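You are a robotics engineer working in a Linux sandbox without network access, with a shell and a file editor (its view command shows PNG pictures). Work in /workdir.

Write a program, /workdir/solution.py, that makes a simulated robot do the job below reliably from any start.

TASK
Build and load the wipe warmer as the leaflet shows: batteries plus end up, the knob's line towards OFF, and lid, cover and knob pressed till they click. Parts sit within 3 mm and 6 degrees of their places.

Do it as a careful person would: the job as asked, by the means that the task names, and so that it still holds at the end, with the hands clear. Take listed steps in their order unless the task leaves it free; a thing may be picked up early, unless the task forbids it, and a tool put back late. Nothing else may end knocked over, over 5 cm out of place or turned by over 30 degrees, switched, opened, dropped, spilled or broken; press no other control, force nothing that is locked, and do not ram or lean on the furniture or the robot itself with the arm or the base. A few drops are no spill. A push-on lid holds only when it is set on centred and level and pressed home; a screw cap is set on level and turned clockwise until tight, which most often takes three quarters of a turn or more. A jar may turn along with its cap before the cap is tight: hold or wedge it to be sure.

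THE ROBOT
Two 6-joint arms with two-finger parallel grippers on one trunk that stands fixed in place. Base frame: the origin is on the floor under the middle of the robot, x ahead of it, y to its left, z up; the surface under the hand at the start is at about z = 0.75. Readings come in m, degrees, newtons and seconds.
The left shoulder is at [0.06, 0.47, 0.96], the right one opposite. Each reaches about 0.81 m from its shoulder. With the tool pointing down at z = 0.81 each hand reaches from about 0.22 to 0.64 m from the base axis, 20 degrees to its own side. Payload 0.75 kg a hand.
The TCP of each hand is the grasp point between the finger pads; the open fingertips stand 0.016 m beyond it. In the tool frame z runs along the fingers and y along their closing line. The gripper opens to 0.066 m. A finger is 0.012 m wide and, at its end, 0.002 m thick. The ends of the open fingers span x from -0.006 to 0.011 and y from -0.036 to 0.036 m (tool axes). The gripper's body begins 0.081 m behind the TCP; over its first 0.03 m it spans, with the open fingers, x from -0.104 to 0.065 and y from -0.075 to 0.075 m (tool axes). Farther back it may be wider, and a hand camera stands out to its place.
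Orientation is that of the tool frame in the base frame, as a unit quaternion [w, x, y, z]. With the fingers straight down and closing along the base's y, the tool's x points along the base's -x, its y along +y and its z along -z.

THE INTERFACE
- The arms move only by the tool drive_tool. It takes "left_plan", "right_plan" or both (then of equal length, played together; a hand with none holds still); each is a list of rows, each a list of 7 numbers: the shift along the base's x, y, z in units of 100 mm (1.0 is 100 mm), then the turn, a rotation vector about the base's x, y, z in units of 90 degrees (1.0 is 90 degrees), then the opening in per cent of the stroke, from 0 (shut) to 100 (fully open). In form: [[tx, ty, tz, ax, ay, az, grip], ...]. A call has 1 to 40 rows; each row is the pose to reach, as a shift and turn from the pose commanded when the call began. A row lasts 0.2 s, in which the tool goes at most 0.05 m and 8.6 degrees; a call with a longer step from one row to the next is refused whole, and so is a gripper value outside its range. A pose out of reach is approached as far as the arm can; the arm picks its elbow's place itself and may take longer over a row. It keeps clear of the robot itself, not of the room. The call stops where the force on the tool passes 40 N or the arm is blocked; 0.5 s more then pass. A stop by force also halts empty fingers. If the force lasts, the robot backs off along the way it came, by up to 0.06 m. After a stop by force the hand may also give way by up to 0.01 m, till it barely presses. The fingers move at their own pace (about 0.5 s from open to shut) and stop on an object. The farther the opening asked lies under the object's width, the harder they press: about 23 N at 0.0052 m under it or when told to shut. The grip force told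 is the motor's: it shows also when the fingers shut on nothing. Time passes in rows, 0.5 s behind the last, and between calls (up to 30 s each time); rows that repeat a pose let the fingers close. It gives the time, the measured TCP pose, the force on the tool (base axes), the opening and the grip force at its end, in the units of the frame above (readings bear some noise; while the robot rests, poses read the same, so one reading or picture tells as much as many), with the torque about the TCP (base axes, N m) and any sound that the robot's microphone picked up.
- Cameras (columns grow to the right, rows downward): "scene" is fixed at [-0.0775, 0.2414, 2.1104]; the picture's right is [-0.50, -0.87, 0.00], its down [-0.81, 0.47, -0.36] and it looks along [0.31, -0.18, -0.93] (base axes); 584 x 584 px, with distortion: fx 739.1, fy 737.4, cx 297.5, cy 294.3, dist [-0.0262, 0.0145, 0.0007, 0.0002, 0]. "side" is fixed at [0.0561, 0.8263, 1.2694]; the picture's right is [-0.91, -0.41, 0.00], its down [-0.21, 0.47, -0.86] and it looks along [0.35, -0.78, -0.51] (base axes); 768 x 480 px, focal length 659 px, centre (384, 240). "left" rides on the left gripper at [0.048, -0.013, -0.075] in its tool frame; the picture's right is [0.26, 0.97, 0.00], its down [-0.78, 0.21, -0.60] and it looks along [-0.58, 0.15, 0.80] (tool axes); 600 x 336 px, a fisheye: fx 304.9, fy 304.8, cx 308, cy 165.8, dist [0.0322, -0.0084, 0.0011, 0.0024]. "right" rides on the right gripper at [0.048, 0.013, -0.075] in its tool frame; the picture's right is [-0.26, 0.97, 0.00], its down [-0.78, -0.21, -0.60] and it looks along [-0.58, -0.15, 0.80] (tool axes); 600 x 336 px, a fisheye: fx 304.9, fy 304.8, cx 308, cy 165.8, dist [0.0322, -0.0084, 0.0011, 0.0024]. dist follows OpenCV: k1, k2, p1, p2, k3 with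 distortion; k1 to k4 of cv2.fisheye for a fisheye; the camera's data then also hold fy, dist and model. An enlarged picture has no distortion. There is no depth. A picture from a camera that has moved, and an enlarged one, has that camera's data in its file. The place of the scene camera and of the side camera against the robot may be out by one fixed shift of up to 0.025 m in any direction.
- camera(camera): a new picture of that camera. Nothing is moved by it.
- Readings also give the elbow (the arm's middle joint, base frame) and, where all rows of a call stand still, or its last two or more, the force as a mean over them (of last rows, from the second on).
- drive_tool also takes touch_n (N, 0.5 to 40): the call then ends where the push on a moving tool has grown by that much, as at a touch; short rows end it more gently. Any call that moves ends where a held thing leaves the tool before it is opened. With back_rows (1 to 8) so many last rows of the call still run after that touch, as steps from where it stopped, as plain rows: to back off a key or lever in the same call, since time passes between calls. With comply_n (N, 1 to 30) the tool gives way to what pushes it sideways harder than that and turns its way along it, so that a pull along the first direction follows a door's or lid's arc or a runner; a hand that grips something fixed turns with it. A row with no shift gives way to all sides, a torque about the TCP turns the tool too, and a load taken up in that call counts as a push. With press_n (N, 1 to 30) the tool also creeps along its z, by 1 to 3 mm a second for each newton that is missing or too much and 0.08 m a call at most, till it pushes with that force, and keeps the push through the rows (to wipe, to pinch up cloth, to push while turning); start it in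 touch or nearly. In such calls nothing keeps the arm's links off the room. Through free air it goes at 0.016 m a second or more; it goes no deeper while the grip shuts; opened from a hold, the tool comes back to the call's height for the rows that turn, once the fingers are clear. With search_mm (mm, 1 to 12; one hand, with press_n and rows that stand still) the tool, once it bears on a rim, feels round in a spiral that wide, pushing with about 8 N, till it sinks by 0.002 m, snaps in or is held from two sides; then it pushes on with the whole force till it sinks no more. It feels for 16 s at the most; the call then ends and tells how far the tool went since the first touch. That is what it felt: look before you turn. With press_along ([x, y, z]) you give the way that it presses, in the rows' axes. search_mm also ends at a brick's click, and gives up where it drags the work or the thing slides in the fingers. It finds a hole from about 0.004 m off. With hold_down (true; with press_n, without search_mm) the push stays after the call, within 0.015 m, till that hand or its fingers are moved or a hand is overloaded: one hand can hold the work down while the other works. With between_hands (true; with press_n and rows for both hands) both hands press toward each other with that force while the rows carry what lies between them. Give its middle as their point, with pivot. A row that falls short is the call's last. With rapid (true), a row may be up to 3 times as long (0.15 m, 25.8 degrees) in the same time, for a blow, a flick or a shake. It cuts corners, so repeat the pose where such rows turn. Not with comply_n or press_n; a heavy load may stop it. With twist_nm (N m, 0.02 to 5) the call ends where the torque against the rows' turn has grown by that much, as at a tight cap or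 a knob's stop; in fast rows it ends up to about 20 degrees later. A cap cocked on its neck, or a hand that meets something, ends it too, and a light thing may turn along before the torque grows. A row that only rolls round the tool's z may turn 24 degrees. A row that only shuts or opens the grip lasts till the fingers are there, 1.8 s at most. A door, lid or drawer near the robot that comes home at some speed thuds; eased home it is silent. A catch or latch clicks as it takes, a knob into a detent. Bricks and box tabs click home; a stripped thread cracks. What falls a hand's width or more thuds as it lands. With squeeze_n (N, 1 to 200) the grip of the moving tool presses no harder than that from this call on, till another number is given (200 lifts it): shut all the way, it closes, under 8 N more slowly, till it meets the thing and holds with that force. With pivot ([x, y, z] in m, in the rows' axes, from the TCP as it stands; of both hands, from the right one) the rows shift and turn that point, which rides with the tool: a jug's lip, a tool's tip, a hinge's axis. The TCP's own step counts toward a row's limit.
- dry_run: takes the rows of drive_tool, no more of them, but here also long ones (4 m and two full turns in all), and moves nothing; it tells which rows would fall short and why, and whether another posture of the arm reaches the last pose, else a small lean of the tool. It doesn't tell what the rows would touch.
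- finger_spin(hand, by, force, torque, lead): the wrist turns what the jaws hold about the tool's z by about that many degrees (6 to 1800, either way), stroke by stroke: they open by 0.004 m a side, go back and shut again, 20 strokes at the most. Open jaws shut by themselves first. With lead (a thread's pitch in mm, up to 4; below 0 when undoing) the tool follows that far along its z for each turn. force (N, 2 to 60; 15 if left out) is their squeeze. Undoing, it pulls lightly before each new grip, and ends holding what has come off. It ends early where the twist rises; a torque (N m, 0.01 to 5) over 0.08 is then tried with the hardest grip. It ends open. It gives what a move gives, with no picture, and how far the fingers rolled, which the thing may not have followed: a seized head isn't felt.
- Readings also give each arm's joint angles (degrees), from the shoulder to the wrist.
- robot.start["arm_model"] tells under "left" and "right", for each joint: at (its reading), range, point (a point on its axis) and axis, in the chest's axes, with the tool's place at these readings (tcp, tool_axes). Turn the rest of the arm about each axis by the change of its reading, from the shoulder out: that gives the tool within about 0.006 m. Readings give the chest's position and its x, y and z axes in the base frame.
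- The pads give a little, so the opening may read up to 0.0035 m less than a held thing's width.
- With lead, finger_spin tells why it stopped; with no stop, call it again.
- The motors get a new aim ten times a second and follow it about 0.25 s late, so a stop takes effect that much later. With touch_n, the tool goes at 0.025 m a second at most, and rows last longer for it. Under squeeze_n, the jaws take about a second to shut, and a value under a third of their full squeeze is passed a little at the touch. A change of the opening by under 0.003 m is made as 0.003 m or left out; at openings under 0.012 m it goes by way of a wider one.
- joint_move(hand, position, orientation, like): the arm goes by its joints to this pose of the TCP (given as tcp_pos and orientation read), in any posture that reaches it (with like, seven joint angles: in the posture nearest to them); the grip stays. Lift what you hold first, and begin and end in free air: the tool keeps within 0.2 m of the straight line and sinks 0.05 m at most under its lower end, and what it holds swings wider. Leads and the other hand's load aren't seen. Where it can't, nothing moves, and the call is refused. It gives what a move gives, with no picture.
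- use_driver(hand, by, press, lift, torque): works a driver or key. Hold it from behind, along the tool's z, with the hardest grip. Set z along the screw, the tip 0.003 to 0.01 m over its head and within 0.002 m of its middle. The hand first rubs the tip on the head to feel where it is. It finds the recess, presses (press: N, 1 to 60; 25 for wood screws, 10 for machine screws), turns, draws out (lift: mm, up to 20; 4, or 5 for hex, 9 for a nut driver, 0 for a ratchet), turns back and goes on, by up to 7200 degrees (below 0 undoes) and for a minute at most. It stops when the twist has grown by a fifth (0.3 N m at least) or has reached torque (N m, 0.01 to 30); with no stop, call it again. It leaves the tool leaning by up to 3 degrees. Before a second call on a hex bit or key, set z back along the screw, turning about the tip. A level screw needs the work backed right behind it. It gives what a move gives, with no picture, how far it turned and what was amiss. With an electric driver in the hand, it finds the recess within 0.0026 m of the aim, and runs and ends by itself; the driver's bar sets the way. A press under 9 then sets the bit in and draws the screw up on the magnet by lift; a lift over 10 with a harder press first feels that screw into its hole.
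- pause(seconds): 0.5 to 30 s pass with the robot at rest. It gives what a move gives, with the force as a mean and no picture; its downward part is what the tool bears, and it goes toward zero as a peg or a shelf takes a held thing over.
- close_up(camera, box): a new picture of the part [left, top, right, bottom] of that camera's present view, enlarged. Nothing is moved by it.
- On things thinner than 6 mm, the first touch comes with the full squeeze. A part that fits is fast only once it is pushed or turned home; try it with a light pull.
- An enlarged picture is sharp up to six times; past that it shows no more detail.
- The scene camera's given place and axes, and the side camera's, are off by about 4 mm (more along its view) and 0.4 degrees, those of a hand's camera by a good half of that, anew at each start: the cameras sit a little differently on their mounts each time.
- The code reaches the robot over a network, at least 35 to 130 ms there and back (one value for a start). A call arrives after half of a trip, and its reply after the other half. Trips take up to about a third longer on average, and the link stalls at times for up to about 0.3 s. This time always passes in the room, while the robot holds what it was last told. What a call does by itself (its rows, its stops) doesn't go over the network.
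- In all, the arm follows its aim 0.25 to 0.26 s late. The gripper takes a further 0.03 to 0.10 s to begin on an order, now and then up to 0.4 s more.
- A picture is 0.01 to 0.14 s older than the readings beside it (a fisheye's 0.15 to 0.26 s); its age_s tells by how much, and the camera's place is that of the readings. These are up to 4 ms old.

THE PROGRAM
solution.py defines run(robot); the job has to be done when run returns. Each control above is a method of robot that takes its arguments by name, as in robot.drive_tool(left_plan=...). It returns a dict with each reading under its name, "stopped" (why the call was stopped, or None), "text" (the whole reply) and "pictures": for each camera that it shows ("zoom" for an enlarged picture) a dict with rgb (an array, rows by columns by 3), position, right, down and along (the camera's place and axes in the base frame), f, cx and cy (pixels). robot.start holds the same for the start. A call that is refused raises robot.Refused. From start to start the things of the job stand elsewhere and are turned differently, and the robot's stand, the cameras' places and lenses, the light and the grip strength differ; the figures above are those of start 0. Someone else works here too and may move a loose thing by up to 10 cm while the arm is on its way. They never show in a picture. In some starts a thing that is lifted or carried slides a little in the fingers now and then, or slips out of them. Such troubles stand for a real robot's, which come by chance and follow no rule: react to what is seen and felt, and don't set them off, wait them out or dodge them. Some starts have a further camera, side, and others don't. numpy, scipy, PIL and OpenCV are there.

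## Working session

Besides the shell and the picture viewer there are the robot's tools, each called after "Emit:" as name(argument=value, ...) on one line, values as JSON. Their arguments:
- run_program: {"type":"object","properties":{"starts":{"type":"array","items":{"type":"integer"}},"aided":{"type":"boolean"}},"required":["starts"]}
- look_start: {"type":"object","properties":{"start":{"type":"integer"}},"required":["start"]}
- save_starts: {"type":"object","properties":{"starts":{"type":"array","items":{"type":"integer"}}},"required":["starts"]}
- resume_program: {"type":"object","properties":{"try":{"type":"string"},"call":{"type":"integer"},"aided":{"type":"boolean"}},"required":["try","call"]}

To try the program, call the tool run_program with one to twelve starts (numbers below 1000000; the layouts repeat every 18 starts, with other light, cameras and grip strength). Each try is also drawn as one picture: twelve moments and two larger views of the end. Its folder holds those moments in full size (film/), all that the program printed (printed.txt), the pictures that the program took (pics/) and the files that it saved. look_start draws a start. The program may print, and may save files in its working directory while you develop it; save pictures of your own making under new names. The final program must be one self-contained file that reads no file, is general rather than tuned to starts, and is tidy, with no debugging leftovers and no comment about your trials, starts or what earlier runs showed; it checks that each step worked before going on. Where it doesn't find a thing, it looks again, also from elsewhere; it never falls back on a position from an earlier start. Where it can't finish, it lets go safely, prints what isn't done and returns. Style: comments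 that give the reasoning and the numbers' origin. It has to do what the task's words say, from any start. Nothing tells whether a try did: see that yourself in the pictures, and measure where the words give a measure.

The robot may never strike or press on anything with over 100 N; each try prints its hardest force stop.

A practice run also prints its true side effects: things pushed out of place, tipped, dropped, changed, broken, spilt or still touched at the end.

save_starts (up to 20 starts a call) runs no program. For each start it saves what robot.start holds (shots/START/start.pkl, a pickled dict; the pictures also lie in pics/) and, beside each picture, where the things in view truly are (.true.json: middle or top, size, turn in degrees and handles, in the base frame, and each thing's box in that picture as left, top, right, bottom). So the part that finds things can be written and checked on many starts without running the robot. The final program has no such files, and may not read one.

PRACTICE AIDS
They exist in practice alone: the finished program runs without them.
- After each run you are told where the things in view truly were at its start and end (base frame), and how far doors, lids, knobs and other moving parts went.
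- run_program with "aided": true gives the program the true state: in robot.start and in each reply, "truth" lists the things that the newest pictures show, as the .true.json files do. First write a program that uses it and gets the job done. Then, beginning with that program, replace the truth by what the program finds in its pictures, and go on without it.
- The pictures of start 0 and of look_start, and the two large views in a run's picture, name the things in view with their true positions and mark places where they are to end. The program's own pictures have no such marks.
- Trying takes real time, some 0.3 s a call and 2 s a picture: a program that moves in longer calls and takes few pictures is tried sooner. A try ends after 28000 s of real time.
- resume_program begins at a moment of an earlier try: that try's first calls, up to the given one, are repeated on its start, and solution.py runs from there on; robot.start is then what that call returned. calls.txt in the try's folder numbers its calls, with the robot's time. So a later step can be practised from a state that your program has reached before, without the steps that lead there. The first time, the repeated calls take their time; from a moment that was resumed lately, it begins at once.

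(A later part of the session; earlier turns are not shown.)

```bash
cd /workdir && cat src/e_search.py src/g_kin.py src/h_hand.py src/i_arm.py
```

```text
# ----------------------------------------------------------------------------
# Searching a picture for things whose places are not known.
# ----------------------------------------------------------------------------

# Middle and half width of each colour in ln(red / green), ln(blue / green) and
# brightness. They are about twice as wide as the light makes them vary.
COLOURS = {"white": ((0.0, 0.04, 220), (0.14, 0.2, 90)),
           "metal": ((-0.03, 0.08, 175), (0.11, 0.18, 100)),
           "purple": ((0.1, 0.6, 140), (0.2, 0.24, 120)),
           "green": ((-0.75, -0.45, 130), (0.35, 0.25, 100)),
           "dark": ((-0.02, 0.11, 75), (0.09, 0.12, 45)),
           "tray": ((-0.24, -0.02, 75), (0.13, 0.22, 70))}


def likeness(rgb, colour):
    """1 for pixels that have the colour, falling to 0 at twice its width."""
    red, green, blue = np.moveaxis(np.log(rgb + 8), -1, 0)
    features = red - green, blue - green, rgb.max(-1)
    away = [np.abs(feature - middle) / half for feature, middle, half in zip(features, *COLOURS[colour])]
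    return np.clip(2 - np.max(away, axis=0), 0, 1)


def edge_maps(view, pixels):
    """For eight directions across an edge, whether there is one within so many pixels."""
    floor, maps = 0.8 + view.grain, []
    for angle in np.arange(8) * np.pi / 8:
        nx, ny = np.float32(np.cos(angle)), np.float32(np.sin(angle))
        strength = norm(view.gx * nx + view.gy * ny) - 1.5 * norm(view.gy * nx - view.gx * ny)
        strength = np.maximum(strength - floor, 0)
        maps.append(widen(strength / (strength + 2 * floor), pixels))
    return maps


def widen(image, pixels):
    size = 2 * int(pixels / 2 + 0.5) + 1
    return cv2.GaussianBlur(cv2.dilate(image, np.ones((size, size), np.uint8)), (0, 0), max(0.5, pixels / 2))


def scan(view, shape, places, turns, step):
    """Rough merits of the shape at each turn and place; edges are tried only where the colour suits."""
    middle = places.mean(0)
    pixels = step * view.f / view.project(middle)[1]
    colours, edges = widen(likeness(view.smooth, shape.colour), pixels / 2), edge_maps(view, pixels / 2)
    local = apply(inv(view.pose), places).astype(np.float32)

    def read(image, chosen, offsets):
        points = local[chosen, None] + (offsets @ view.pose[:3, :3]).astype(np.float32)
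        return sample(image, np.float32(view.centre) + np.float32(view.f) * points[..., :2] / points[..., 2:])

    merits = np.zeros((len(turns), len(places)))
    for merit, pose in zip(merits, turns):
        colour = read(colours, slice(None), apply(pose, shape.spots)).mean(1)
        chosen = np.flatnonzero(colour > 0.55)
        if len(chosen) == 0:
            continue
        own, tangent, weight = shape.seen_from(apply(inv(pose), view.pose[:3, 3] - middle))
        some = np.unique(np.linspace(0, len(own) - 1, 80).astype(int))
        offsets, weight = apply(pose, own[some]), weight[some] / weight[some].sum()
        along = (view.project(middle + offsets + apply(pose, tangent[some]))[0]
                 - view.project(middle + offsets)[0])
        direction = np.round(np.arctan2(along[:, 0], -along[:, 1]) / (np.pi / 8)).astype(int) % 8
        for k in np.unique(direction):
            merit[chosen] += read(edges[k], chosen, offsets[direction == k]) @ weight[direction == k]
        merit *= colour
    return merits


def search(view, kind, middle, half, others=(), count=4, lying=np.eye(4), sigma_z=3.0):
    """Fits for the likeliest places of a thing whose foot is as high as the middle of a window."""
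    shape = kind.shape
    radius = norm(shape.size[:2]) / 2
    step = max(3.0, radius / 25)
    places = np.array([(x, y, 0) for x in np.arange(-half[0], half[0] + 1, step)
                       for y in np.arange(-half[1], half[1] + 1, step)]) + middle
    places = places[view.shows(view.project(places)[0])]
    if len(places) == 0:
        return []
    period = kind.symmetry if tilt_of(lying) < 1 else 360
    yaws = np.linspace(0, period, int(period * RAD * radius / step) + 1, endpoint=False)
    turns = [turn(z=yaw) @ lying for yaw in yaws]
    merits = scan(view, shape, places, turns, step)
    fits = []
    for _ in range(8 * count):
        k, i = np.unravel_index(merits.argmax(), merits.shape)
        if merits[k, i] < 0.15 or len(fits) == count:
            break
        alike = np.abs(wrap(yaws - yaws[k], period)) * RAD * radius < 3 * step
        merits[np.ix_(alike | (radius < 25), norm(places - places[i]) < 3 * step)] = 0
        guess = shift(*places[i]) @ turns[k]
        if view.hidden(apply(guess, shape.spots), others).mean() < 0.5:
            errors = spread((step, step, sigma_z, 0.3, 0.3, 2 * step / radius / RAD), shift(*places[i]), guess)
            fits.append(judged(view, shape, fit_edges(view, shape, guess, errors, others, (6, 3))))
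    return fits


def judged(view, shape, fit):
    """The fit, its score lowered as far as the thing's colour is missing."""
    rgb = sample(view.smooth, view.project(apply(fit.pose, shape.spots))[0])
    fit.score *= min(1.0, likeness(rgb, shape.colour).mean() / 0.75)
    return fit


def hunt(view, kind, middle, half, others, heights=(0,)):
    """Like search, for a part that was moved or has fallen, and so may lie askew or on something."""
    fits = []
    for height, lying in product(heights, (np.eye(4),) + kind.toppled):
        for rough in search(view, kind, middle + height * UP, (half, half), others, 3, lying):
            errors = spread((2, 2, 5, 7, 7, 3), shift(*apply(rough.pose, kind.shape.middle)), rough.pose)
            fit = best_fit(view, kind.shape, rough.pose, errors, others, reaches=(8, 5, 3))
            fits.append(judged(view, kind.shape, fit))
    return fits


# ----------------------------------------------------------------------------
# The arm's kinematics. Joints: base, shoulder, elbow, roll, pitch, spin.
# ----------------------------------------------------------------------------

DOWN = turn(y=180)                 # fingers straight down, closing along the base's y
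JOINT_AXES = (2, 1, 1, 2, 1, 2)    # each joint's axis in its own link's frame
# Shoulder to wrist is 606 mm at full stretch. These leave the elbow bent by 30, 20 and 15 degrees.
EASY_STRETCH = 585.0
WORK_STRETCH = 597.0
FREE_STRETCH = 601.0
MOST_SPIN = 162.0                  # the joint ends at 175, and its reading may be 6 out


class Chain:
    """Forward and inverse kinematics, with the link lengths of the robot's arm model."""

    def __init__(self, start, side):
        model = start["arm_model"][side]
        point = np.array(model["point"] + [model["tcp"]]) * 1000
        self.shoulder = np.round(np.array(start["chest position"]) * 1000 + point[1])
        self.upper = norm(point[3] - point[1])
        self.fore = norm(point[5] - point[3])
        self.hand = norm(point[7] - point[5])
        # The upper arm is cranked: its line leans by this much at a reading of 0.
        rise = point[3] - point[1]
        ahead = np.cross(model["axis"][1], UP)
        self.crank = np.arctan2(rise @ ahead, rise[2]) / RAD - model["at"][1]
        # The left arm reads its base, roll and spin joints the other way round.
        mirror = np.sign(model["axis"][0][2])
        self.signs = np.array([mirror, 1, 1, mirror, 1, mirror])
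        elbow = self.upper * np.array([np.sin(self.crank * RAD), 0, np.cos(self.crank * RAD)])
        self.links = [self.shoulder, np.zeros(3), elbow, self.fore * UP, np.zeros(3), np.zeros(3)]

    def frames(self, joints):
        """The frames of the six joints and of the tool."""
        pose, frames = np.eye(4), []
        for link, axis, angle in zip(self.links, JOINT_AXES, joints):
            pose = pose @ shift(*link) @ turn(*np.eye(3)[axis] * angle)
            frames.append(pose)
        return frames + [pose @ shift(z=self.hand)]

    def tool(self, joints):
        return self.frames(joints)[-1]

    def jacobian(self, joints):
        """The tool's shift (mm) and turn (degrees) for a degree of each joint."""
        *frames, tool = self.frames(joints)
        axes = np.array([frame[:3, axis] for frame, axis in zip(frames, JOINT_AXES)])
        levers = tool[:3, 3] - np.array([frame[:3, 3] for frame in frames])
        return np.hstack([np.cross(axes, levers) * RAD, axes]).T

    def wrist(self, tool):
        """The wrist's place, seen from the shoulder."""
        return tool[..., :3, 3] - self.hand * tool[..., :3, 2] - self.shoulder

    def solve(self, tool):
        """Joint angles for tool poses (elbow up, wrist bent down); stretched if out of reach."""
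        wrist = self.wrist(tool)
        cosine = (norm(wrist) ** 2 - self.upper ** 2 - self.fore ** 2) / (2 * self.upper * self.fore)
        bend = np.arccos(np.clip(cosine, -1, 1))
        lean = np.arctan2(norm(wrist[..., :2]), wrist[..., 2]) - np.arctan2(
            self.fore * np.sin(bend), self.upper + self.fore * np.cos(bend))
        out = unit(wrist * (1, 1, 0))
        along = out * np.sin(lean + bend)[..., None] + UP * np.cos(lean + bend)[..., None]
        left = np.cross(UP, out)
        rest = np.stack([np.cross(left, along), left, along], -2) @ tool[..., :3, :3]
        angles = np.stack([np.arctan2(out[..., 1], out[..., 0]), lean, bend,
                           np.arctan2(rest[..., 1, 2], rest[..., 0, 2]),
                           np.arccos(np.clip(rest[..., 2, 2], -1, 1)),
                           np.arctan2(rest[..., 2, 1], -rest[..., 2, 0])], -1)
        return angles / RAD + (0, -self.crank, self.crank, 0, 0, 0)

    def strain(self, tool):
        """How awkward tool poses are: 0 at ease, 2 or 3 at a limit, infinite beyond it."""
        stretch = norm(self.wrist(tool))
        joints = self.solve(tool)
        shoulder, pitch, spin = joints[..., 1], joints[..., 4], np.abs(joints[..., 5]) / MOST_SPIN
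        within = (200 < stretch) & (stretch < WORK_STRETCH) & (20 < pitch) & (pitch < 115) & (shoulder < 66)
        cost = np.exp(np.minimum(stretch - EASY_STRETCH, 20) / 7) / 2 + spin ** 2 + spin ** 16
        return np.where(within & (spin < 1), cost, np.inf)

    def within_reach(self, tool):
        """The pose, drawn in level towards the shoulder as far as need be."""
        wrist = self.wrist(tool)
        excess = norm(wrist[:2]) - np.sqrt(FREE_STRETCH ** 2 - wrist[2] ** 2)
        return shift(*-max(0.0, excess) * unit(wrist[:2])) @ tool


# ----------------------------------------------------------------------------
# The hand, in the tool frame. The fingers were measured in the hand cameras'
# pictures; the rest follows the robot's description.
# ----------------------------------------------------------------------------

FULL_OPENING = 66.0
TIP = np.array([4.3, 0.0, 16.0])     # midway between the fingertips
TIP_WIDTH = 9.4
FINGER_GAP = 8.0                     # each finger's distance from a thing before it is gripped
PARTING_GAP = 3.5                    # and after it is let go


def finger_points(profile, opening):
    """Points (x, depth behind the inner face, z) on both fingers. The inner faces toe in."""
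    x, depth, z = np.array(profile, float).T
    y = opening / 2 + depth + 0.11 * (TIP[2] - z)
    return np.array([np.column_stack([x, side * y, z]) for side in (-1, 1)])


# A finger is a wedge, which stands on a rounded root.
WEDGE = [(-0.4, 0, 16), (9, 0, 16), (-0.4, 2.8, 16), (9, 2.8, 16),
         (-20, 0, -38), (20.3, 0, -38), (-20, 20, -38), (20.3, 20, -38)]
ROOT = [(x, depth, z) for depth in (0, 22)
        for x, z in ((-20, -38), (20.3, -38), (27.5, -46), (29, -51), (10, -70), (-34, -70))]
# The crisp lines of a finger: its end, its two flanks and the window in it.
FINGER_LINES = [((9, 0, 16), (-0.35, 0, 16)), ((-0.35, 0, 16), (-14.75, 0, -24)),
                ((9, 2.83, 16), (16, 14, -19)), ((3.14, 0, -0.9), (6.74, 0, -20.9)),
                ((3.14, 0, -0.9), (-3.86, 0, -20.9))]


def finger_shape(opening):
    shape = Shape((0, 0, 0), step=1.2)
    for line in FINGER_LINES:
        for start, end in finger_points(line, opening):
            shape.line(start, end)
    return shape


def hand_points(opening):
    """Points on the hand's underside, and the room to be kept round each."""
    wedge = np.array(WEDGE, float)
    rungs = [wedge[:4] + share * (wedge[4:] - wedge[:4]) for share in (0, 0.15, 0.35, 0.6, 1)]
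    fingers = finger_points(np.vstack(rungs + [ROOT]), opening).reshape(-1, 3)
    camera = [(x, y, -68) for x in (35, 50, 66) for y in (-30, -15, 0, 15, 30)]
    rail = [(x, y, -81) for x in (-25, 0, 25) for y in (-75, -55, -35, 35, 55, 75)]
    bracket = [(x, y, -94) for x in (-108, -88, -68, -48) for y in (-30, 0, 30)]
    body = np.array(camera + rail + bracket, float)
    return np.vstack([fingers, body]), np.repeat([0.5, 6.0], [len(fingers), len(body)])


def grasp_pose(spot, direction, lean=0.0, cant=0.0):
    """The tool with its tips at a spot, closing along a direction; it leans about that line and cants across."""
    pads = shift(*spot + 3 * UP) @ turn(z=direction - 90) @ DOWN
    return pads @ turn(x=cant) @ turn(y=lean) @ shift(*3 * UP - TIP)


def room(tools, opening, obstacles):
    """The least spare room of the hand at each tool pose, among (shape, pose) obstacles."""
    points, margins = hand_points(opening)
    spare = np.full(tools.shape[:-2], 50.0)
    for shape, pose in obstacles:
        own = inv(pose) @ tools
        if norm(own[..., :2, 3]).min() < norm(shape.size[:2]) / 2 + 170:
            spots = points @ np.swapaxes(own[..., :3, :3], -1, -2) + own[..., None, :3, 3]
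            spare = np.minimum(spare, (shape.distance(spots) - margins).min(-1))
    return spare


# ----------------------------------------------------------------------------
# One arm. Its poses are the true ones: the readings corrected by the joints'
# offsets, which are found anew from the hand camera's pictures.
# ----------------------------------------------------------------------------

WIDE_BOX = [60, 0, 540, 160]       # of a hand camera's picture: the fingers and all that is under them
STIFFNESS = np.array([45, 220, 220, 15, 50, 8]) * RAD     # N m a degree, from pressing on a table
ROW_MM, ROW_DEGREES = 34.0, 6.0    # under the limits of 50 and 8.6, with room for the slack


def slack(radius):
    """Where friction leaves each joint against its aim after moving up (first row) or down.

    The shoulder bears the arm's weight, so its share grows with the tool's distance.
    """
    far = (radius - 350) / 200
    return np.array([[-0.28, 0.28 + 0.27 * far, 0.0, -0.16, -0.1, -0.22],
                     [0.3, 1.42 + 0.75 * far, 0.93, 0.18, 0.17, 0.33]])


class Arm:
    def __init__(self, robot, side):
        self.robot, self.side = robot, side
        self.chain = Chain(robot.start, side)
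        self.offsets = np.zeros(6)
        self.slack_error = np.zeros((2, 6))
        self.opening = FULL_OPENING        # as asked for; width is as read
        self.heard = ""
        self.read(robot.start)
        self.command = self.chain.tool(self.joints)
        self.given_mount = inv(self.command) @ camera_pose(robot.start["pictures"][side])
        self.mount = self.given_mount
        # Over the robot's own platform the arm hides nothing and is clear of the other one.
        # The way there leads through the gate, round the arm's own base.
        inward = -np.sign(self.chain.shoulder[1])
        self.rest = flat(*self.chain.shoulder + (-80, 225 * inward, 60), 110 * inward) @ DOWN
        self.gate = flat(*self.chain.shoulder + (190, 215 * inward, 40), 48 * inward) @ DOWN

    def read(self, reply):
        joints = np.array(reply[self.side + "_joint angles"])[[0, 1, 3, 4, 5, 6]] * self.chain.signs
        # The angles are rounded to 0.1 degree, or 1 mm; the tool's place is read ten times finer.
        miss = np.array(reply[self.side + "_tcp_pos"]) * 1000 - self.chain.tool(joints)[:3, 3]
        self.joints = joints + np.linalg.pinv(self.chain.jacobian(joints)[:3]) @ miss
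        self.width = reply[self.side + "_grip_width"] * 1000
        self.force = np.array(reply[self.side + "_wrist_force"], float)

    @property
    def tool(self):
        return self.chain.tool(self.joints + self.offsets)

    def send(self, aims):
        """Play rows of joint aims. Rows count from the pose last commanded, so that is kept."""
        for first in range(0, len(aims), 40):
            poses = [self.chain.tool(aim) for aim in aims[first:first + 40]]
            rows = [[*map(float, between(self.command, pose) / np.repeat([100, 90], 3)),
                     float(100 * self.opening / FULL_OPENING)] for pose in poses]
            try:
                reply = self.robot.drive_tool(**{self.side + "_plan": rows})
            except self.robot.Refused as refusal:
                raise Trouble(f"a move was refused: {refusal}") from refusal
            self.read(reply)
            self.heard += "".join(line for line in reply["text"].splitlines() if line.startswith("heard"))
            self.command = poses[-1]
            if reply["stopped"] or "commanded pose is now the measured" in reply["text"]:
                self.command = self.chain.tool(self.joints)
            if reply["stopped"]:
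                raise Trouble(reply["stopped"])

    def follow(self, path, push=0.0, free=True):
        """Go through the poses, each joint aimed ahead by its friction, bearing down by push (N)."""
        wanted = np.vstack([self.joints, self.chain.solve(np.array(path)) - self.offsets])
        count = len(wanted)
        aims = []
        for k, (joints, load) in enumerate(zip(wanted, np.broadcast_to(push, count))):
            travel = wanted[min(k + 2, count - 1)] - wanted[max(k - 3, 0)]
            way = np.clip(travel / 0.12, -1, 1)
            share = np.array([1 + way, 1 - way]) / 2
            radius = norm(self.chain.tool(joints)[:2, 3] - self.chain.shoulder[:2])
            torque = -load * self.chain.jacobian(joints)[2] / RAD / 1000
            aims.append(joints - (share * (slack(radius) + self.slack_error)).sum(0) + torque / STIFFNESS)
        self.send(self.lead_in(aims[0]) + aims[1:] + aims[-1:])
        if free:
            self.slack_error += 0.2 * share * np.clip(self.joints - wanted[-1], -0.4, 0.4)

    def haul(self, goal):
        """Drag a load. The soft joints pull only by trailing their aims, so most of that lead is kept."""
        lead = self.chain.solve(self.command) - self.joints
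        self.send(self.lead_in(self.chain.solve(self.chain.within_reach(goal)) - self.offsets + 0.9 * lead, 7))

    def lead_in(self, aim, pace=ROW_MM):
        """Rows from the present command to this aim."""
        step = between(self.command, self.chain.tool(aim))
        count = int(max(norm(step[:3]) / pace, norm(step[3:]) / ROW_DEGREES)) + 1
        return list(np.linspace(self.chain.solve(self.command), aim, count + 1)[1:])

    def line(self, start, end, pace=ROW_MM):
        """Poses along a straight line, eased in and out. The wrist turns the way its joints allow."""
        first, last = self.chain.solve(start), self.chain.solve(end)
        shares = np.linspace(0, 1, 9)
        samples = [self.chain.tool(first + share * (last - first)) for share in shares]
        turning = 8 * max(norm(between(a, b)[3:]) for a, b in zip(samples, samples[1:]))
        length = max(norm(end[:3, 3] - start[:3, 3]) / pace, turning / ROW_DEGREES)
        speeds = np.array([0.4] + [1.0] * int(np.ceil(length - 0.8)) + [0.4])
        path = []
        for share in np.cumsum(speeds) / speeds.sum():
            pose = self.chain.tool(first + share * (last - first))
            pose[:3, 3] = start[:3, 3] + share * (end[:3, 3] - start[:3, 3])
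            path.append(self.chain.within_reach(pose))
        return path

    def go(self, *poses, pace=ROW_MM, **options):
        stops = [self.tool] + [self.chain.within_reach(pose) for pose in poses]
        self.follow([pose for a, b in zip(stops, stops[1:]) for pose in self.line(a, b, pace)], **options)

    @property
    def parked(self):
        return norm(between(self.tool, self.rest)[:3]) < 80

    def raised(self, pose, level):
        """The pose with its fingertips brought up to a level, as a list; empty if they are there already."""
        rise = level - apply(pose, TIP)[2]
        return [shift(z=rise) @ pose] if rise > 4 else []

    def travel(self, goal, level):
        """Up to a level, across and down."""
        first = [self.gate] if self.parked else self.raised(self.tool, level)
        self.go(*first, *self.raised(goal, level), goal)

    def park(self, level):
        if not self.parked:
            self.go(*self.raised(self.tool, level), self.gate, self.rest)

    def settle(self, pose, point, tolerance, tries=4):
        """Correct the pose until a point of the tool frame is within tolerance; height counts half."""
        for attempt in range(tries + 1):
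            miss = (apply(self.tool, point) - apply(pose, point)) * (1, 1, 0.5)
            if norm(miss) < tolerance or attempt == tries:
                return norm(miss)
            self.go(pose)

    def grip(self, opening):
        """Move the fingers; at 0 they squeeze whatever is between them."""
        self.opening = min(opening, FULL_OPENING)
        self.send([self.chain.solve(self.command)] * 2)

    def straddle(self, goal, width, depth):
        """Come down the last so many mm with the fingers either side of a thing."""
        self.opening = min(FULL_OPENING, width + 2 * FINGER_GAP)
        self.go(shift(z=depth + 12) @ goal, goal, pace=10)
        if self.settle(goal, TIP, 1.5, tries=2) > 3.5:
            raise Trouble("the fingers did not get to their place")

    def seize(self, width):
        self.grip(0)
        if not self.holds(width):
            raise Trouble(f"the fingers closed to {self.width:.1f} mm, not to {width:.1f}")

    def holds(self, width):
        """The pads give by up to 3.5 mm."""
        return self.opening == 0 and -3.6 < self.width - width < 2.5

    def release(self, rise):
        """Take the load off, open a little and go up."""
        self.follow([self.tool] * 2, free=False)
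        self.grip(self.width + 1.5 + 2 * PARTING_GAP)
        self.go(shift(z=rise) @ self.tool, pace=10)

    def press(self, pushes, enough):
        """Bear down harder and harder until enough() is true; tell whether it came true."""
        for push in pushes:
            if enough():
                break
            try:
                self.follow([self.tool] * 3, push=push, free=False)
            except Trouble:
                break
            dev(None, 'push', None, push, self.force, self.width)  #DEV
        return enough()

    def clicked(self):
        return any(sound in self.heard for sound in ("click", "snap"))

    def start_up(self):
        """A move by the joints to the resting pose also makes the commanded pose known."""
        try:
            reply = self.robot.joint_move(
                hand=self.side, position=list(map(float, self.rest[:3, 3] / 1000)),
                orientation=list(map(float, np.roll(Rotation.from_matrix(self.rest[:3, :3]).as_quat(), 1))),
                like=list(map(float, np.insert(self.chain.solve(self.rest) * self.chain.signs, 2, 0))))
        except self.robot.Refused:
            self.go(self.rest)
        else:
            self.read(reply)
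            self.command = self.chain.tool(self.joints) if reply["stopped"] else self.rest

    def look(self, box=WIDE_BOX):
        """The hand camera's view, taken at rest, with the fingers masked."""
        for _ in range(3):
            picture = self.robot.close_up(camera=self.side, box=box)["pictures"]["zoom"]
            drift = between(self.chain.tool(self.joints) @ self.given_mount, camera_pose(picture))
            if norm(drift * np.repeat([1, 2], 3)) < 1.0:
                break
            self.read(self.robot.pause(seconds=0.5))
        view = View(picture, self.tool @ self.mount)
        for profile in (WEDGE, ROOT):
            for finger in finger_points(profile, self.width):
                hull = cv2.convexHull(view.project(apply(self.tool, finger))[0].round().astype(np.int32))
                cv2.fillConvexPoly(view.free, hull, 0)
                cv2.polylines(view.free, [hull], True, 0, 9)
        return view
```

```bash
cd /workdir && cat src/j_bench.py src/k_plan.py src/l_calibrate.py
```

```text
# ----------------------------------------------------------------------------
# The bench: what stands where.
# ----------------------------------------------------------------------------

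TABLE_HEIGHT = 750.0                           # from the robot's description
WORK_MIDDLE, WORK_HALF = (470, 0), (320, 600)  # the part of the table that the arms can get at
SCENE_PIXELS = 584


@dataclass(eq=False)
class Thing:
    kind: Kind
    pose: np.ndarray
    astray: bool = False       # it had to be hunted for, so it may lie askew or on something

    def overlaps(self, other):
        """Whether the middle of either lies within the other's footprint."""
        return any((np.abs(apply(inv(a.pose) @ b.pose, b.kind.shape.middle) - a.kind.shape.middle)
                    < a.kind.shape.size / 2 + (6, 6, 30)).all() for a, b in ((self, other), (other, self)))

    def coincides(self, other):
        return norm(self.pose[:3, 3] - other.pose[:3, 3]) < 12 and other.kind is self.kind


def strongest(finds, wanted, least):
    """Things of the wanted kinds, from the best (kind, fit) finds that are not in each other's place."""
    wanted, things = list(wanted), []
    for kind, fit in sorted(finds, key=lambda find: -find[1].score ** 3 * find[1].support ** 0.5):
        thing = Thing(kind, fit.pose)
        if kind in wanted and fit.score > least and not any(map(thing.overlaps, things)):
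            wanted.remove(kind)
            things.append(thing)
    return things


class Bench:
    def __init__(self, robot):
        self.robot = robot
        self.scene_error = np.zeros(3)     # the scene camera's true place less its given one
        self.table = Thing(TABLE, shift(*WORK_MIDDLE, TABLE_HEIGHT))
        # The housing's shape grows by each part that goes in.
        self.housing = Thing(replace(HOUSING, shape=housing_shape()), self.table.pose)
        self.leaflets, self.trays, self.parts = [], [], []

    @property
    def level(self):
        return self.table.pose[2, 3]

    @property
    def clear(self):
        """A level at which fingertips pass over everything; the lid's handle, the highest, ends at 90."""
        return self.level + 108

    def obstacles(self, *apart):
        things = [self.table, self.housing] + self.leaflets + self.trays + self.parts
        return [(thing.kind.shape, thing.pose) for thing in things if thing not in apart]

    def scene(self, middle=None, half=0.0):
        """The scene camera's whole view, or so many mm round a point of it."""
        box = np.array([0, 0, SCENE_PIXELS, SCENE_PIXELS])
        if middle is not None:
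            whole = self.robot.start["pictures"]["scene"]
            x, y, depth = apply(inv(camera_pose(whole)), middle - self.scene_error)
            pixel = np.array([x, y]) * whole["f"] / depth + (whole["cx"], whole["cy"])
            half = min(round(half * whole["f"] / depth), SCENE_PIXELS // 2)
            box = np.tile(np.clip(pixel.round(), half, SCENE_PIXELS - half), 2) + (-half, -half, half, half)
        picture = self.robot.close_up(camera="scene", box=list(map(int, box)))["pictures"]["zoom"]
        return View(picture, shift(*self.scene_error) @ camera_pose(picture))

    def find_large_things(self):
        """Find the leaflet, the trays and the housing in the scene; the arms must be out of the way."""
        view, middle = self.scene(), self.table.pose[:3, 3]

        def best(kind, count, least, others=()):
            fits = search(view, kind, middle, WORK_HALF, others, count + 4, sigma_z=6)
            return strongest([(kind, fit) for fit in fits], [kind] * count, least)

        self.leaflets, self.trays = best(LEAFLET, 1, 0.8), best(TRAY, 2, 0.7)
        for thing in self.leaflets + self.trays:
            thing.pose = levelled(thing.pose, self.level)
        kind, others = self.housing.kind, self.obstacles(self.housing, *self.parts)
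        for rough in best(kind, 2, 0.5, others):
            place = rough.pose[:3, 3]
            near = self.scene(place, 230)
            fits = search(near, kind, place, (20, 20), others, sigma_z=10)
            dev(near, 'findh', [(kind.shape, f.pose) for f in fits[:1]], [round(f.score, 2) for f in fits])  #DEV
            for found in strongest([(kind, fit) for fit in fits], [kind], 0.7):
                self.housing.pose = found.pose
                return
        # A fallen part may cover many of its edges.
        if not self.housing_shows_at(self.housing.pose, 0.45):
            raise Trouble("the housing was not found")

    def housing_shows_at(self, pose, least):
        view, shape = self.scene(pose[:3, 3], 230), self.housing.kind.shape
        fit = fit_edges(view, shape, pose, np.diag([3, 3, 0.3, 0.1, 0.1, 1]))
        dev(view, 'still', [(shape, fit.pose)], fit.score, between(pose, fit.pose))  #DEV
        return fit.score > least and norm(between(pose, fit.pose)) < 4

    def find_parts(self, view, middle, kinds):
        """All likely (kind, fit) finds of these kinds, on or beside a tray."""
        middle = np.append(middle[:2], self.level + TRAY_FLOOR)
        return [(kind, fit) for kind in dict.fromkeys(kinds)
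                for fit in search(view, kind, middle, (220, 220), self.obstacles(*self.parts))
                if not self.housing.overlaps(Thing(kind, fit.pose))]

    def see_housing(self, view, spot, sigma):
        """Bring the housing's pose up to date from a hand's view; sigma is its doubt about a spot of it."""
        housing = self.housing
        for wider, tries in ((1, 6), (3, 40)):
            errors = spread(np.multiply(sigma, (wider, wider, 1, 1, 1, wider)),
                            housing.pose @ shift(*spot), housing.pose)
            fit = best_fit(view, housing.kind.shape, housing.pose, errors, self.obstacles(housing), tries,
                           (8 + 6 * wider, 10, 5, 3))
            dev(view, 'hous', [(housing.kind.shape, fit.pose)], fit.score, fit.support, between(housing.pose @ shift(*spot), fit.pose @ shift(*spot)))  #DEV
            if fit.score > 0.65:
                housing.pose = fit.pose
                return
        raise Trouble("the housing is not where it was expected")

    def see_part(self, view, part, sigma, around=0):
        """Bring a loose part's pose up to date from a hand's view; failing that, hunt so many mm around.

        Where the part is expected its edges are proof enough; from so near, glare can take its colour.
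        """
        shape, others = part.kind.shape, self.obstacles(part)
        errors = spread(sigma, shift(*apply(part.pose, shape.middle)), part.pose)
        fit = best_fit(view, shape, part.pose, errors, others, tries=20)
        if around and fit.score < 0.78:
            fits = hunt(view, part.kind, np.append(part.pose[:2, 3], self.level + TRAY_FLOOR), around, others)
            fit = max([fit] + [fit for fit in fits if fit.support > 30], key=lambda fit: fit.score)
        dev(view, 'part', [(shape, fit.pose)], fit.score, fit.support, between(part.pose, fit.pose))  #DEV
        if fit.score < 0.62:
            raise Trouble(f"the {part.kind.name} is not where it was expected")
        part.pose = by_pointer(view, shape, fit.pose)

    def sits(self, view, part, seat):
        """Whether the view shows the part in its seat. One picture tells height poorly; that is felt."""
        shape, pose = part.kind.shape, self.housing.pose @ seat
        top = shift(z=shape.size[2])
        errors = spread((1, 1, 2, 1, 1, 3), pose @ top, pose)
        fit = judged(view, shape, fit_edges(view, shape, pose, errors, self.obstacles(part), (7, 4, 3)))
        miss = between(pose @ top, by_pointer(view, shape, fit.pose) @ top)
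        dev(view, 'sits', [(shape, fit.pose)], fit.score, fit.support, miss, truth(part.kind))  #DEV
        return fit.score > 0.55 and norm(miss[:2]) < 3 and miss[2] < 4.5 and norm(miss[3:]) < 6


# ----------------------------------------------------------------------------
# Choosing the arm and the grasp. The housing stands at the edge of both arms'
# reach, and a tool that leans outwards reaches farther. It may lean freely
# about the fingers' closing line, but across it only by their toe-in.
# ----------------------------------------------------------------------------

LEANS = np.array(list(product(range(-50, 51, 5), (-5, 0, 5))))
LEAN_COSTS = ((LEANS / (14, 4)) ** 2).sum(1)


@dataclass
class Grasp:
    arm: Arm
    pose: np.ndarray      # the tool in the part's frame
    width: float
    cost: float
    twist: float = 0.0    # the part's turn against its seat; its symmetry makes that the same


def cramp(spare):
    """The cost of little spare room."""
    return np.where(spare > 0, np.maximum(0, 1 - spare / 8) ** 2, np.inf)


class Choices:
    """All the grasps of a part, with what they cost where it lies and at its seat."""

    def __init__(self, bench, arms, part, seat, assembly):
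        kind = part.kind
        self.arms, self.part = arms, part
        self.grips = np.array([(direction + flip, width) for direction, width in kind.grips for flip in (0, 180)])
        self.poses = np.array([[grasp_pose(kind.tips * UP, direction, *lean) for lean in LEANS]
                               for direction in self.grips[:, 0]])
        self.over_seat = seat @ shift(z=kind.mouth + 4) @ self.poses
        self.at_seat = LEAN_COSTS + cramp(np.array([
            room(seat @ shift(z=kind.drop) @ poses, width + 2 * PARTING_GAP, [(assembly, np.eye(4))])
            for poses, width in zip(self.poses, self.grips[:, 1])]))
        at_part = cramp(np.array([
            room(part.pose @ poses, min(FULL_OPENING, width + 2 * FINGER_GAP), bench.obstacles(part))
            for poses, width in zip(self.poses, self.grips[:, 1])]))
        self.twists = self.grips[:, None, 0] - self.grips[:, 0]
        same = np.abs(wrap(self.twists, kind.symmetry)) < 1
        # By arm, grip at the seat, grip where the part lies, and lean.
        self.picking = np.array([
            np.where(same[..., None], arm.chain.strain(shift(z=10) @ part.pose @ self.poses) + at_part, np.inf)
            for arm in arms])

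    def costs(self, housings):
        """Cost of the whole step, by pose of the housing, arm, grip at the seat, and lean."""
        costs = np.tile(self.picking.min(2) + self.at_seat, (len(housings), 1, 1, 1))
        for side, arm in enumerate(self.arms):
            possible = np.isfinite(costs[0, side])
            costs[:, side, possible] += arm.chain.strain(housings[:, None] @ self.over_seat[possible])
        return costs

    def least(self, housings):
        """The least cost for each pose of the housing, worked out in batches to spare memory."""
        batches = np.array_split(housings, len(housings) // 200 + 1)
        return np.concatenate([self.costs(batch).min((1, 2, 3)) for batch in batches])

    def best(self, housing, whim):
        """The best grasp. After a failure some whim, in units of cost, brings up another one."""
        costs = self.costs(housing[None])[0]
        chance = whim * np.random.default_rng(whim).random(costs.shape)
        side, at_seat, lean = np.unravel_index((costs + chance).argmin(), costs.shape)
        at_part = self.picking[side, at_seat, :, lean].argmin()
        return Grasp(self.arms[side], self.poses[at_part, lean], self.grips[at_part, 1],
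                     costs[side, at_seat, lean], self.twists[at_seat, at_part])


def choices_ahead(bench, arms, steps):
    """The choices for each of these steps whose part has been found; the easier of two twins goes first."""
    assembly, parts, ahead = copy.deepcopy(bench.housing.kind.shape), list(bench.parts), []
    for kind, seat in steps:
        twins = [Choices(bench, arms, part, seat, assembly) for part in parts if part.kind is kind]
        if twins:
            ahead.append(min(twins, key=lambda choices: choices.least(bench.housing.pose[None])[0]))
            parts.remove(ahead[-1].part)
        assembly.add(kind.shape, seat[:3, 3])
    return ahead


# ----------------------------------------------------------------------------
# Where leaning is not enough, the housing is slid nearer. It is too heavy to
# lift, so it goes along the table, between the trays.
# ----------------------------------------------------------------------------

SLIDE_STEP = np.array([10.0, 10.0, 5.0])       # of the grid of x, y and yaw
SLIDE_COST = 5.0                               # for each taking hold of the housing
SLIDE_LAG = 20.0                               # degrees that the housing may trail a turning hand
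FRICTION_RADIUS = 115.0                        # the housing bears on its corners


def handholds(to_come):
    """The grips for sliding the housing: fingertips' spot, closing direction, width and lever.

    The lever is the twist that the grip can give, divided by the 8 N that
    sliding takes. On a wall it is short, for twisting pries the fingers open.
    """
    holds = [((CONTROL_X, 20, RIM_Z + 1.5), 0, 36.0, 45.0)] if COVER in to_come else []
    if LID in to_come:
        wall = 8.4 if TUB in to_come else 11.4    # once the tub is in, its wall is gripped too
        holds += [((CAVITY_X + x, side * (58 - wall / 2), 53), 90, wall, 25.0)
                  for x in (-WELL_X, WELL_X) for side in (-1, 1)]
        holds += [((wall / 2 - 113, 0, 53), 0, wall, 25.0)]
    return holds


def lever_needed(poses, moves, spot):
    """The twist, over the sliding force, with which a grip at the spot has to guide these small moves."""
    arm = poses[:, :2, :3] @ spot
    swing = moves[:, 2] * RAD * FRICTION_RADIUS
    moment = FRICTION_RADIUS * swing - (arm[:, 0] * moves[:, 1] - arm[:, 1] * moves[:, 0])
    return np.abs(moment) / np.hypot(norm(moves[:, :2]), swing)


def free_places(bench):
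    """Grid cells, poses and tightness of the housing's possible places; the first is its present one.

    The table's edge is not looked for: the housing keeps within the ground
    that the trays and the housing itself prove to be table.
    """
    cells = np.mgrid[-20:21, -16:17, -30:31].reshape(3, -1).T
    cells = cells[np.argsort(norm(cells))]
    housing = bench.housing.pose
    turns = np.array([flat(*housing[:3, 3], yaw_of(housing) + k * SLIDE_STEP[2]) for k in range(-30, 31)])
    poses = turns[cells[:, 2] + 30]
    poses[:, :2, 3] += cells[:, :2] * SLIDE_STEP[:2]

    def footprint(shape, step):
        return np.insert(outline(*shape.size[:2], 0, step)[0], 2, 5, axis=1)

    def corners(thing):
        return np.array([(x, y, 0) for x in (-0.5, 0.5) for y in (-0.5, 0.5)]) * thing.kind.shape.size

    def placed(points):
        return points @ np.swapaxes(poses[:, :3, :3], 1, 2) + poses[:, None, :3, 3]

    ground = np.vstack([apply(thing.pose, corners(thing)) for thing in bench.trays + [bench.housing]])
    borders = ConvexHull(ground[:, :2]).equations
    spare = 20 - (placed(corners(bench.housing))[..., :2] @ borders[:, :2].T + borders[:, 2]).max((1, 2))
    cells, poses, spare = cells[spare > 0], poses[spare > 0], spare[spare > 0]
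    rim = placed(np.vstack([corners(bench.housing), footprint(HOUSING.shape, 25)]))
    free = np.ones(len(cells), bool)
    for thing in bench.leaflets + bench.trays + bench.parts:
        level = levelled(thing.pose, 0)
        extent = apply(inv(level) @ thing.pose, thing.kind.shape.edges[:, :3])[:, :2]
        own = apply(inv(level), rim)[..., :2]
        gap = norm(own - np.clip(own, extent.min(0), extent.max(0))).min(1)
        free[1:] &= gap[1:] >= np.clip(gap[0], 1, 10)
        spare = np.minimum(spare, gap)
    return cells[free], poses[free], 1 - np.minimum(spare[free], 25) / 25


def plan_slide(bench, arms, ahead):
    """The grasp and the housing's poses for the first stretch of the most useful slide, if any is worth it.

    The graph has one layer of places for the housing left alone and one for each grasp.
    """
    cells, poses, tight = free_places(bench)
    to_come = [choices.part.kind for choices in ahead]
    # From the last step backwards: what the rest of the job costs at each place, later slides allowed.
    later = 0.0
    for k in reversed(range(len(ahead))):
        rest = np.minimum(ahead[k].least(poses), 60) + later
        later = np.minimum(rest, rest.min() + 4 * SLIDE_COST) if handholds(to_come[k:]) else rest
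    a, b = cKDTree(cells).query_pairs(2.3, output_type="ndarray").T
    moves = (cells[b] - cells[a]) * SLIDE_STEP
    lengths = norm(moves / (80, 80, 20)) * (1 + tight[a] + tight[b])
    grasps, links, count = [None], [], len(cells)
    for spot, direction, width, lever in handholds(to_come):
        guided = lever_needed(poses[a], moves, spot) < lever
        for arm, flip, lean in product(arms, (0, 180), (-30, -15, 0, 15, 30)):
            before, pose, after = (grasp_pose(spot, direction + flip + lag, lean) for lag in (-SLIDE_LAG, 0, SLIDE_LAG))
            if room(shift(z=2) @ poses[0] @ pose, width + 2 * FINGER_GAP, bench.obstacles()) < 0:
                continue
            reached = np.isfinite(arm.chain.strain(poses[:, None] @ shift(z=15) @ [before, after]).sum(1))
            layer, kept, ends = count * len(grasps), guided & reached[a] & reached[b], np.flatnonzero(reached)
            grasps.append(Grasp(arm, pose, width, SLIDE_COST + (lean / 25) ** 2))
            links += [(lengths[kept], layer + a[kept], layer + b[kept]),
                      (np.full(len(ends), grasps[-1].cost / 2), ends, layer + ends)]
    if not links:
        return None
    costs, starts, ends = map(np.concatenate, zip(*links))
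    graph = coo_matrix((costs, (starts, ends)), shape=(count * len(grasps),) * 2)
    way, previous = dijkstra(graph, directed=False, indices=0, return_predecessors=True)
    node, stretch = (rest + way[:count] + tight).argmin(), []
    while node > 0:
        stretch = [node] + stretch if node >= count else []
        node = previous[node]
    return (grasps[stretch[0] // count], poses[np.array(stretch[1:]) % count]) if stretch else None


# ----------------------------------------------------------------------------
# Calibration. The hands truly lie up to 6 degrees from where they are read,
# differently at each start. One offset for each joint explains that to about
# 0.3 mm, and a few views of the housing from different postures give them.
# ----------------------------------------------------------------------------

# Distance, spin, sway and least lean of the views; the last two are spares.
CALIBRATION_VIEWS = ((260, 0, 0, 0), (230, 65, 12, 0), (250, 10, 0, 28), (210, -65, -12, 0),
                     (280, -25, 8, 12), (240, 30, -8, 16))


def viewpoint(arm, target, distance, spin=0.0, sway=0.0, least_lean=0):
    """A pose from which the hand camera sees the target clear of the fingers."""
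    out = target - arm.chain.shoulder
    for lean in range(least_lean, 56, 4):
        pose = (flat(*target, np.arctan2(out[1], out[0]) / RAD) @ turn(y=-lean) @ turn(x=sway)
                @ DOWN @ turn(z=spin) @ shift(*-arm.mount[:3, 3]) @ shift(0.1 * distance, 0, -distance))
        if norm(arm.chain.wrist(pose)) < EASY_STRETCH:
            break
    return arm.chain.within_reach(pose)


class Calibration:
    def __init__(self, bench, arms):
        self.bench, self.arms = bench, arms
        self.surveyed = levelled(bench.housing.pose, TABLE_HEIGHT)
        self.sightings = []       # arm, joint readings, the camera's pose as it was believed, and fit
        self.worst = 0.0          # the largest miss left, in standard deviations

    def measure(self, arm):
        housing, shape = self.bench.housing, self.bench.housing.kind.shape
        fingers, seen = [], 0
        for posture in CALIBRATION_VIEWS:
            arm.travel(viewpoint(arm, apply(housing.pose, RIM_Z * UP), *posture), self.bench.clear)
            view = arm.look()
            fingers.append(self.find_fingers(arm, view))
            errors = spread((8, 8, 6, 2, 2, 2) if seen else (20, 20, 8, 4, 4, 4), view.pose, housing.pose)
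            fit = best_fit(view, shape, housing.pose, errors, tries=40, reaches=(24, 12, 6, 3))
            dev(view, 'cal', [(shape, fit.pose)], fit.score, fit.support, fingers[-1][:3])  #DEV
            if fit.score > 0.7:
                self.sightings.append((arm, arm.joints, view.pose, fit))
                arm.mount = inv(moved(np.eye(4), np.median(fingers, axis=0))) @ arm.given_mount
                self.adjust()
                seen += 1
            if seen == 4:
                return
        raise Trouble(f"the {arm.side} hand's camera did not find the housing")

    @staticmethod
    def find_fingers(arm, view):
        """How far the open fingers seem out of place, which tells how the camera sits on its mount."""
        bare = copy.copy(view)
        bare.free, bare.pose = np.full_like(view.free, 255), arm.given_mount
        errors = np.diag([2.5, 2.5, 3, 0.2, 0.2, 0.2])
        return between(np.eye(4), best_fit(bare, finger_shape(arm.width), np.eye(4), errors, reaches=(12, 6, 3)).pose)

    def adjust(self):
        """Find the joint offsets and the housing's pose that explain all sightings best."""
        sigma = np.array([1, 1, 1.5, 4, 3, 4] * 2 + [20, 20, 2, 1])
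        floor = np.diag([0.3, 0.3, 0.4, 0.12, 0.12, 0.12]) ** 2      # no fit is better than the shapes
        scales = [np.linalg.cholesky(np.linalg.inv(np.linalg.inv(fit.information + 1e-4 * np.eye(6)) + floor)).T
                  for *_, fit in self.sightings]

        def unpack(values):
            values = values * sigma
            housing = moved(self.surveyed, np.insert(values[12:], 3, (0, 0)))
            return dict(zip(self.arms, (values[:6], values[6:12]))), housing

        def misses(values):
            offsets, housing = unpack(values)
            rows = [values]
            for scale, (arm, joints, believed, fit) in zip(scales, self.sightings):
                camera = arm.chain.tool(joints + offsets[arm]) @ arm.mount
                rows.append(scale @ between(fit.pose, believed @ inv(camera) @ housing))
            return np.concatenate(rows)

        result = least_squares(misses, np.zeros(len(sigma)), max_nfev=8)
        offsets, self.bench.housing.pose = unpack(result.x)
        for arm in self.arms:
            arm.offsets = offsets[arm]
        self.worst = norm(result.fun[len(sigma):].reshape(-1, 6)).max()
```

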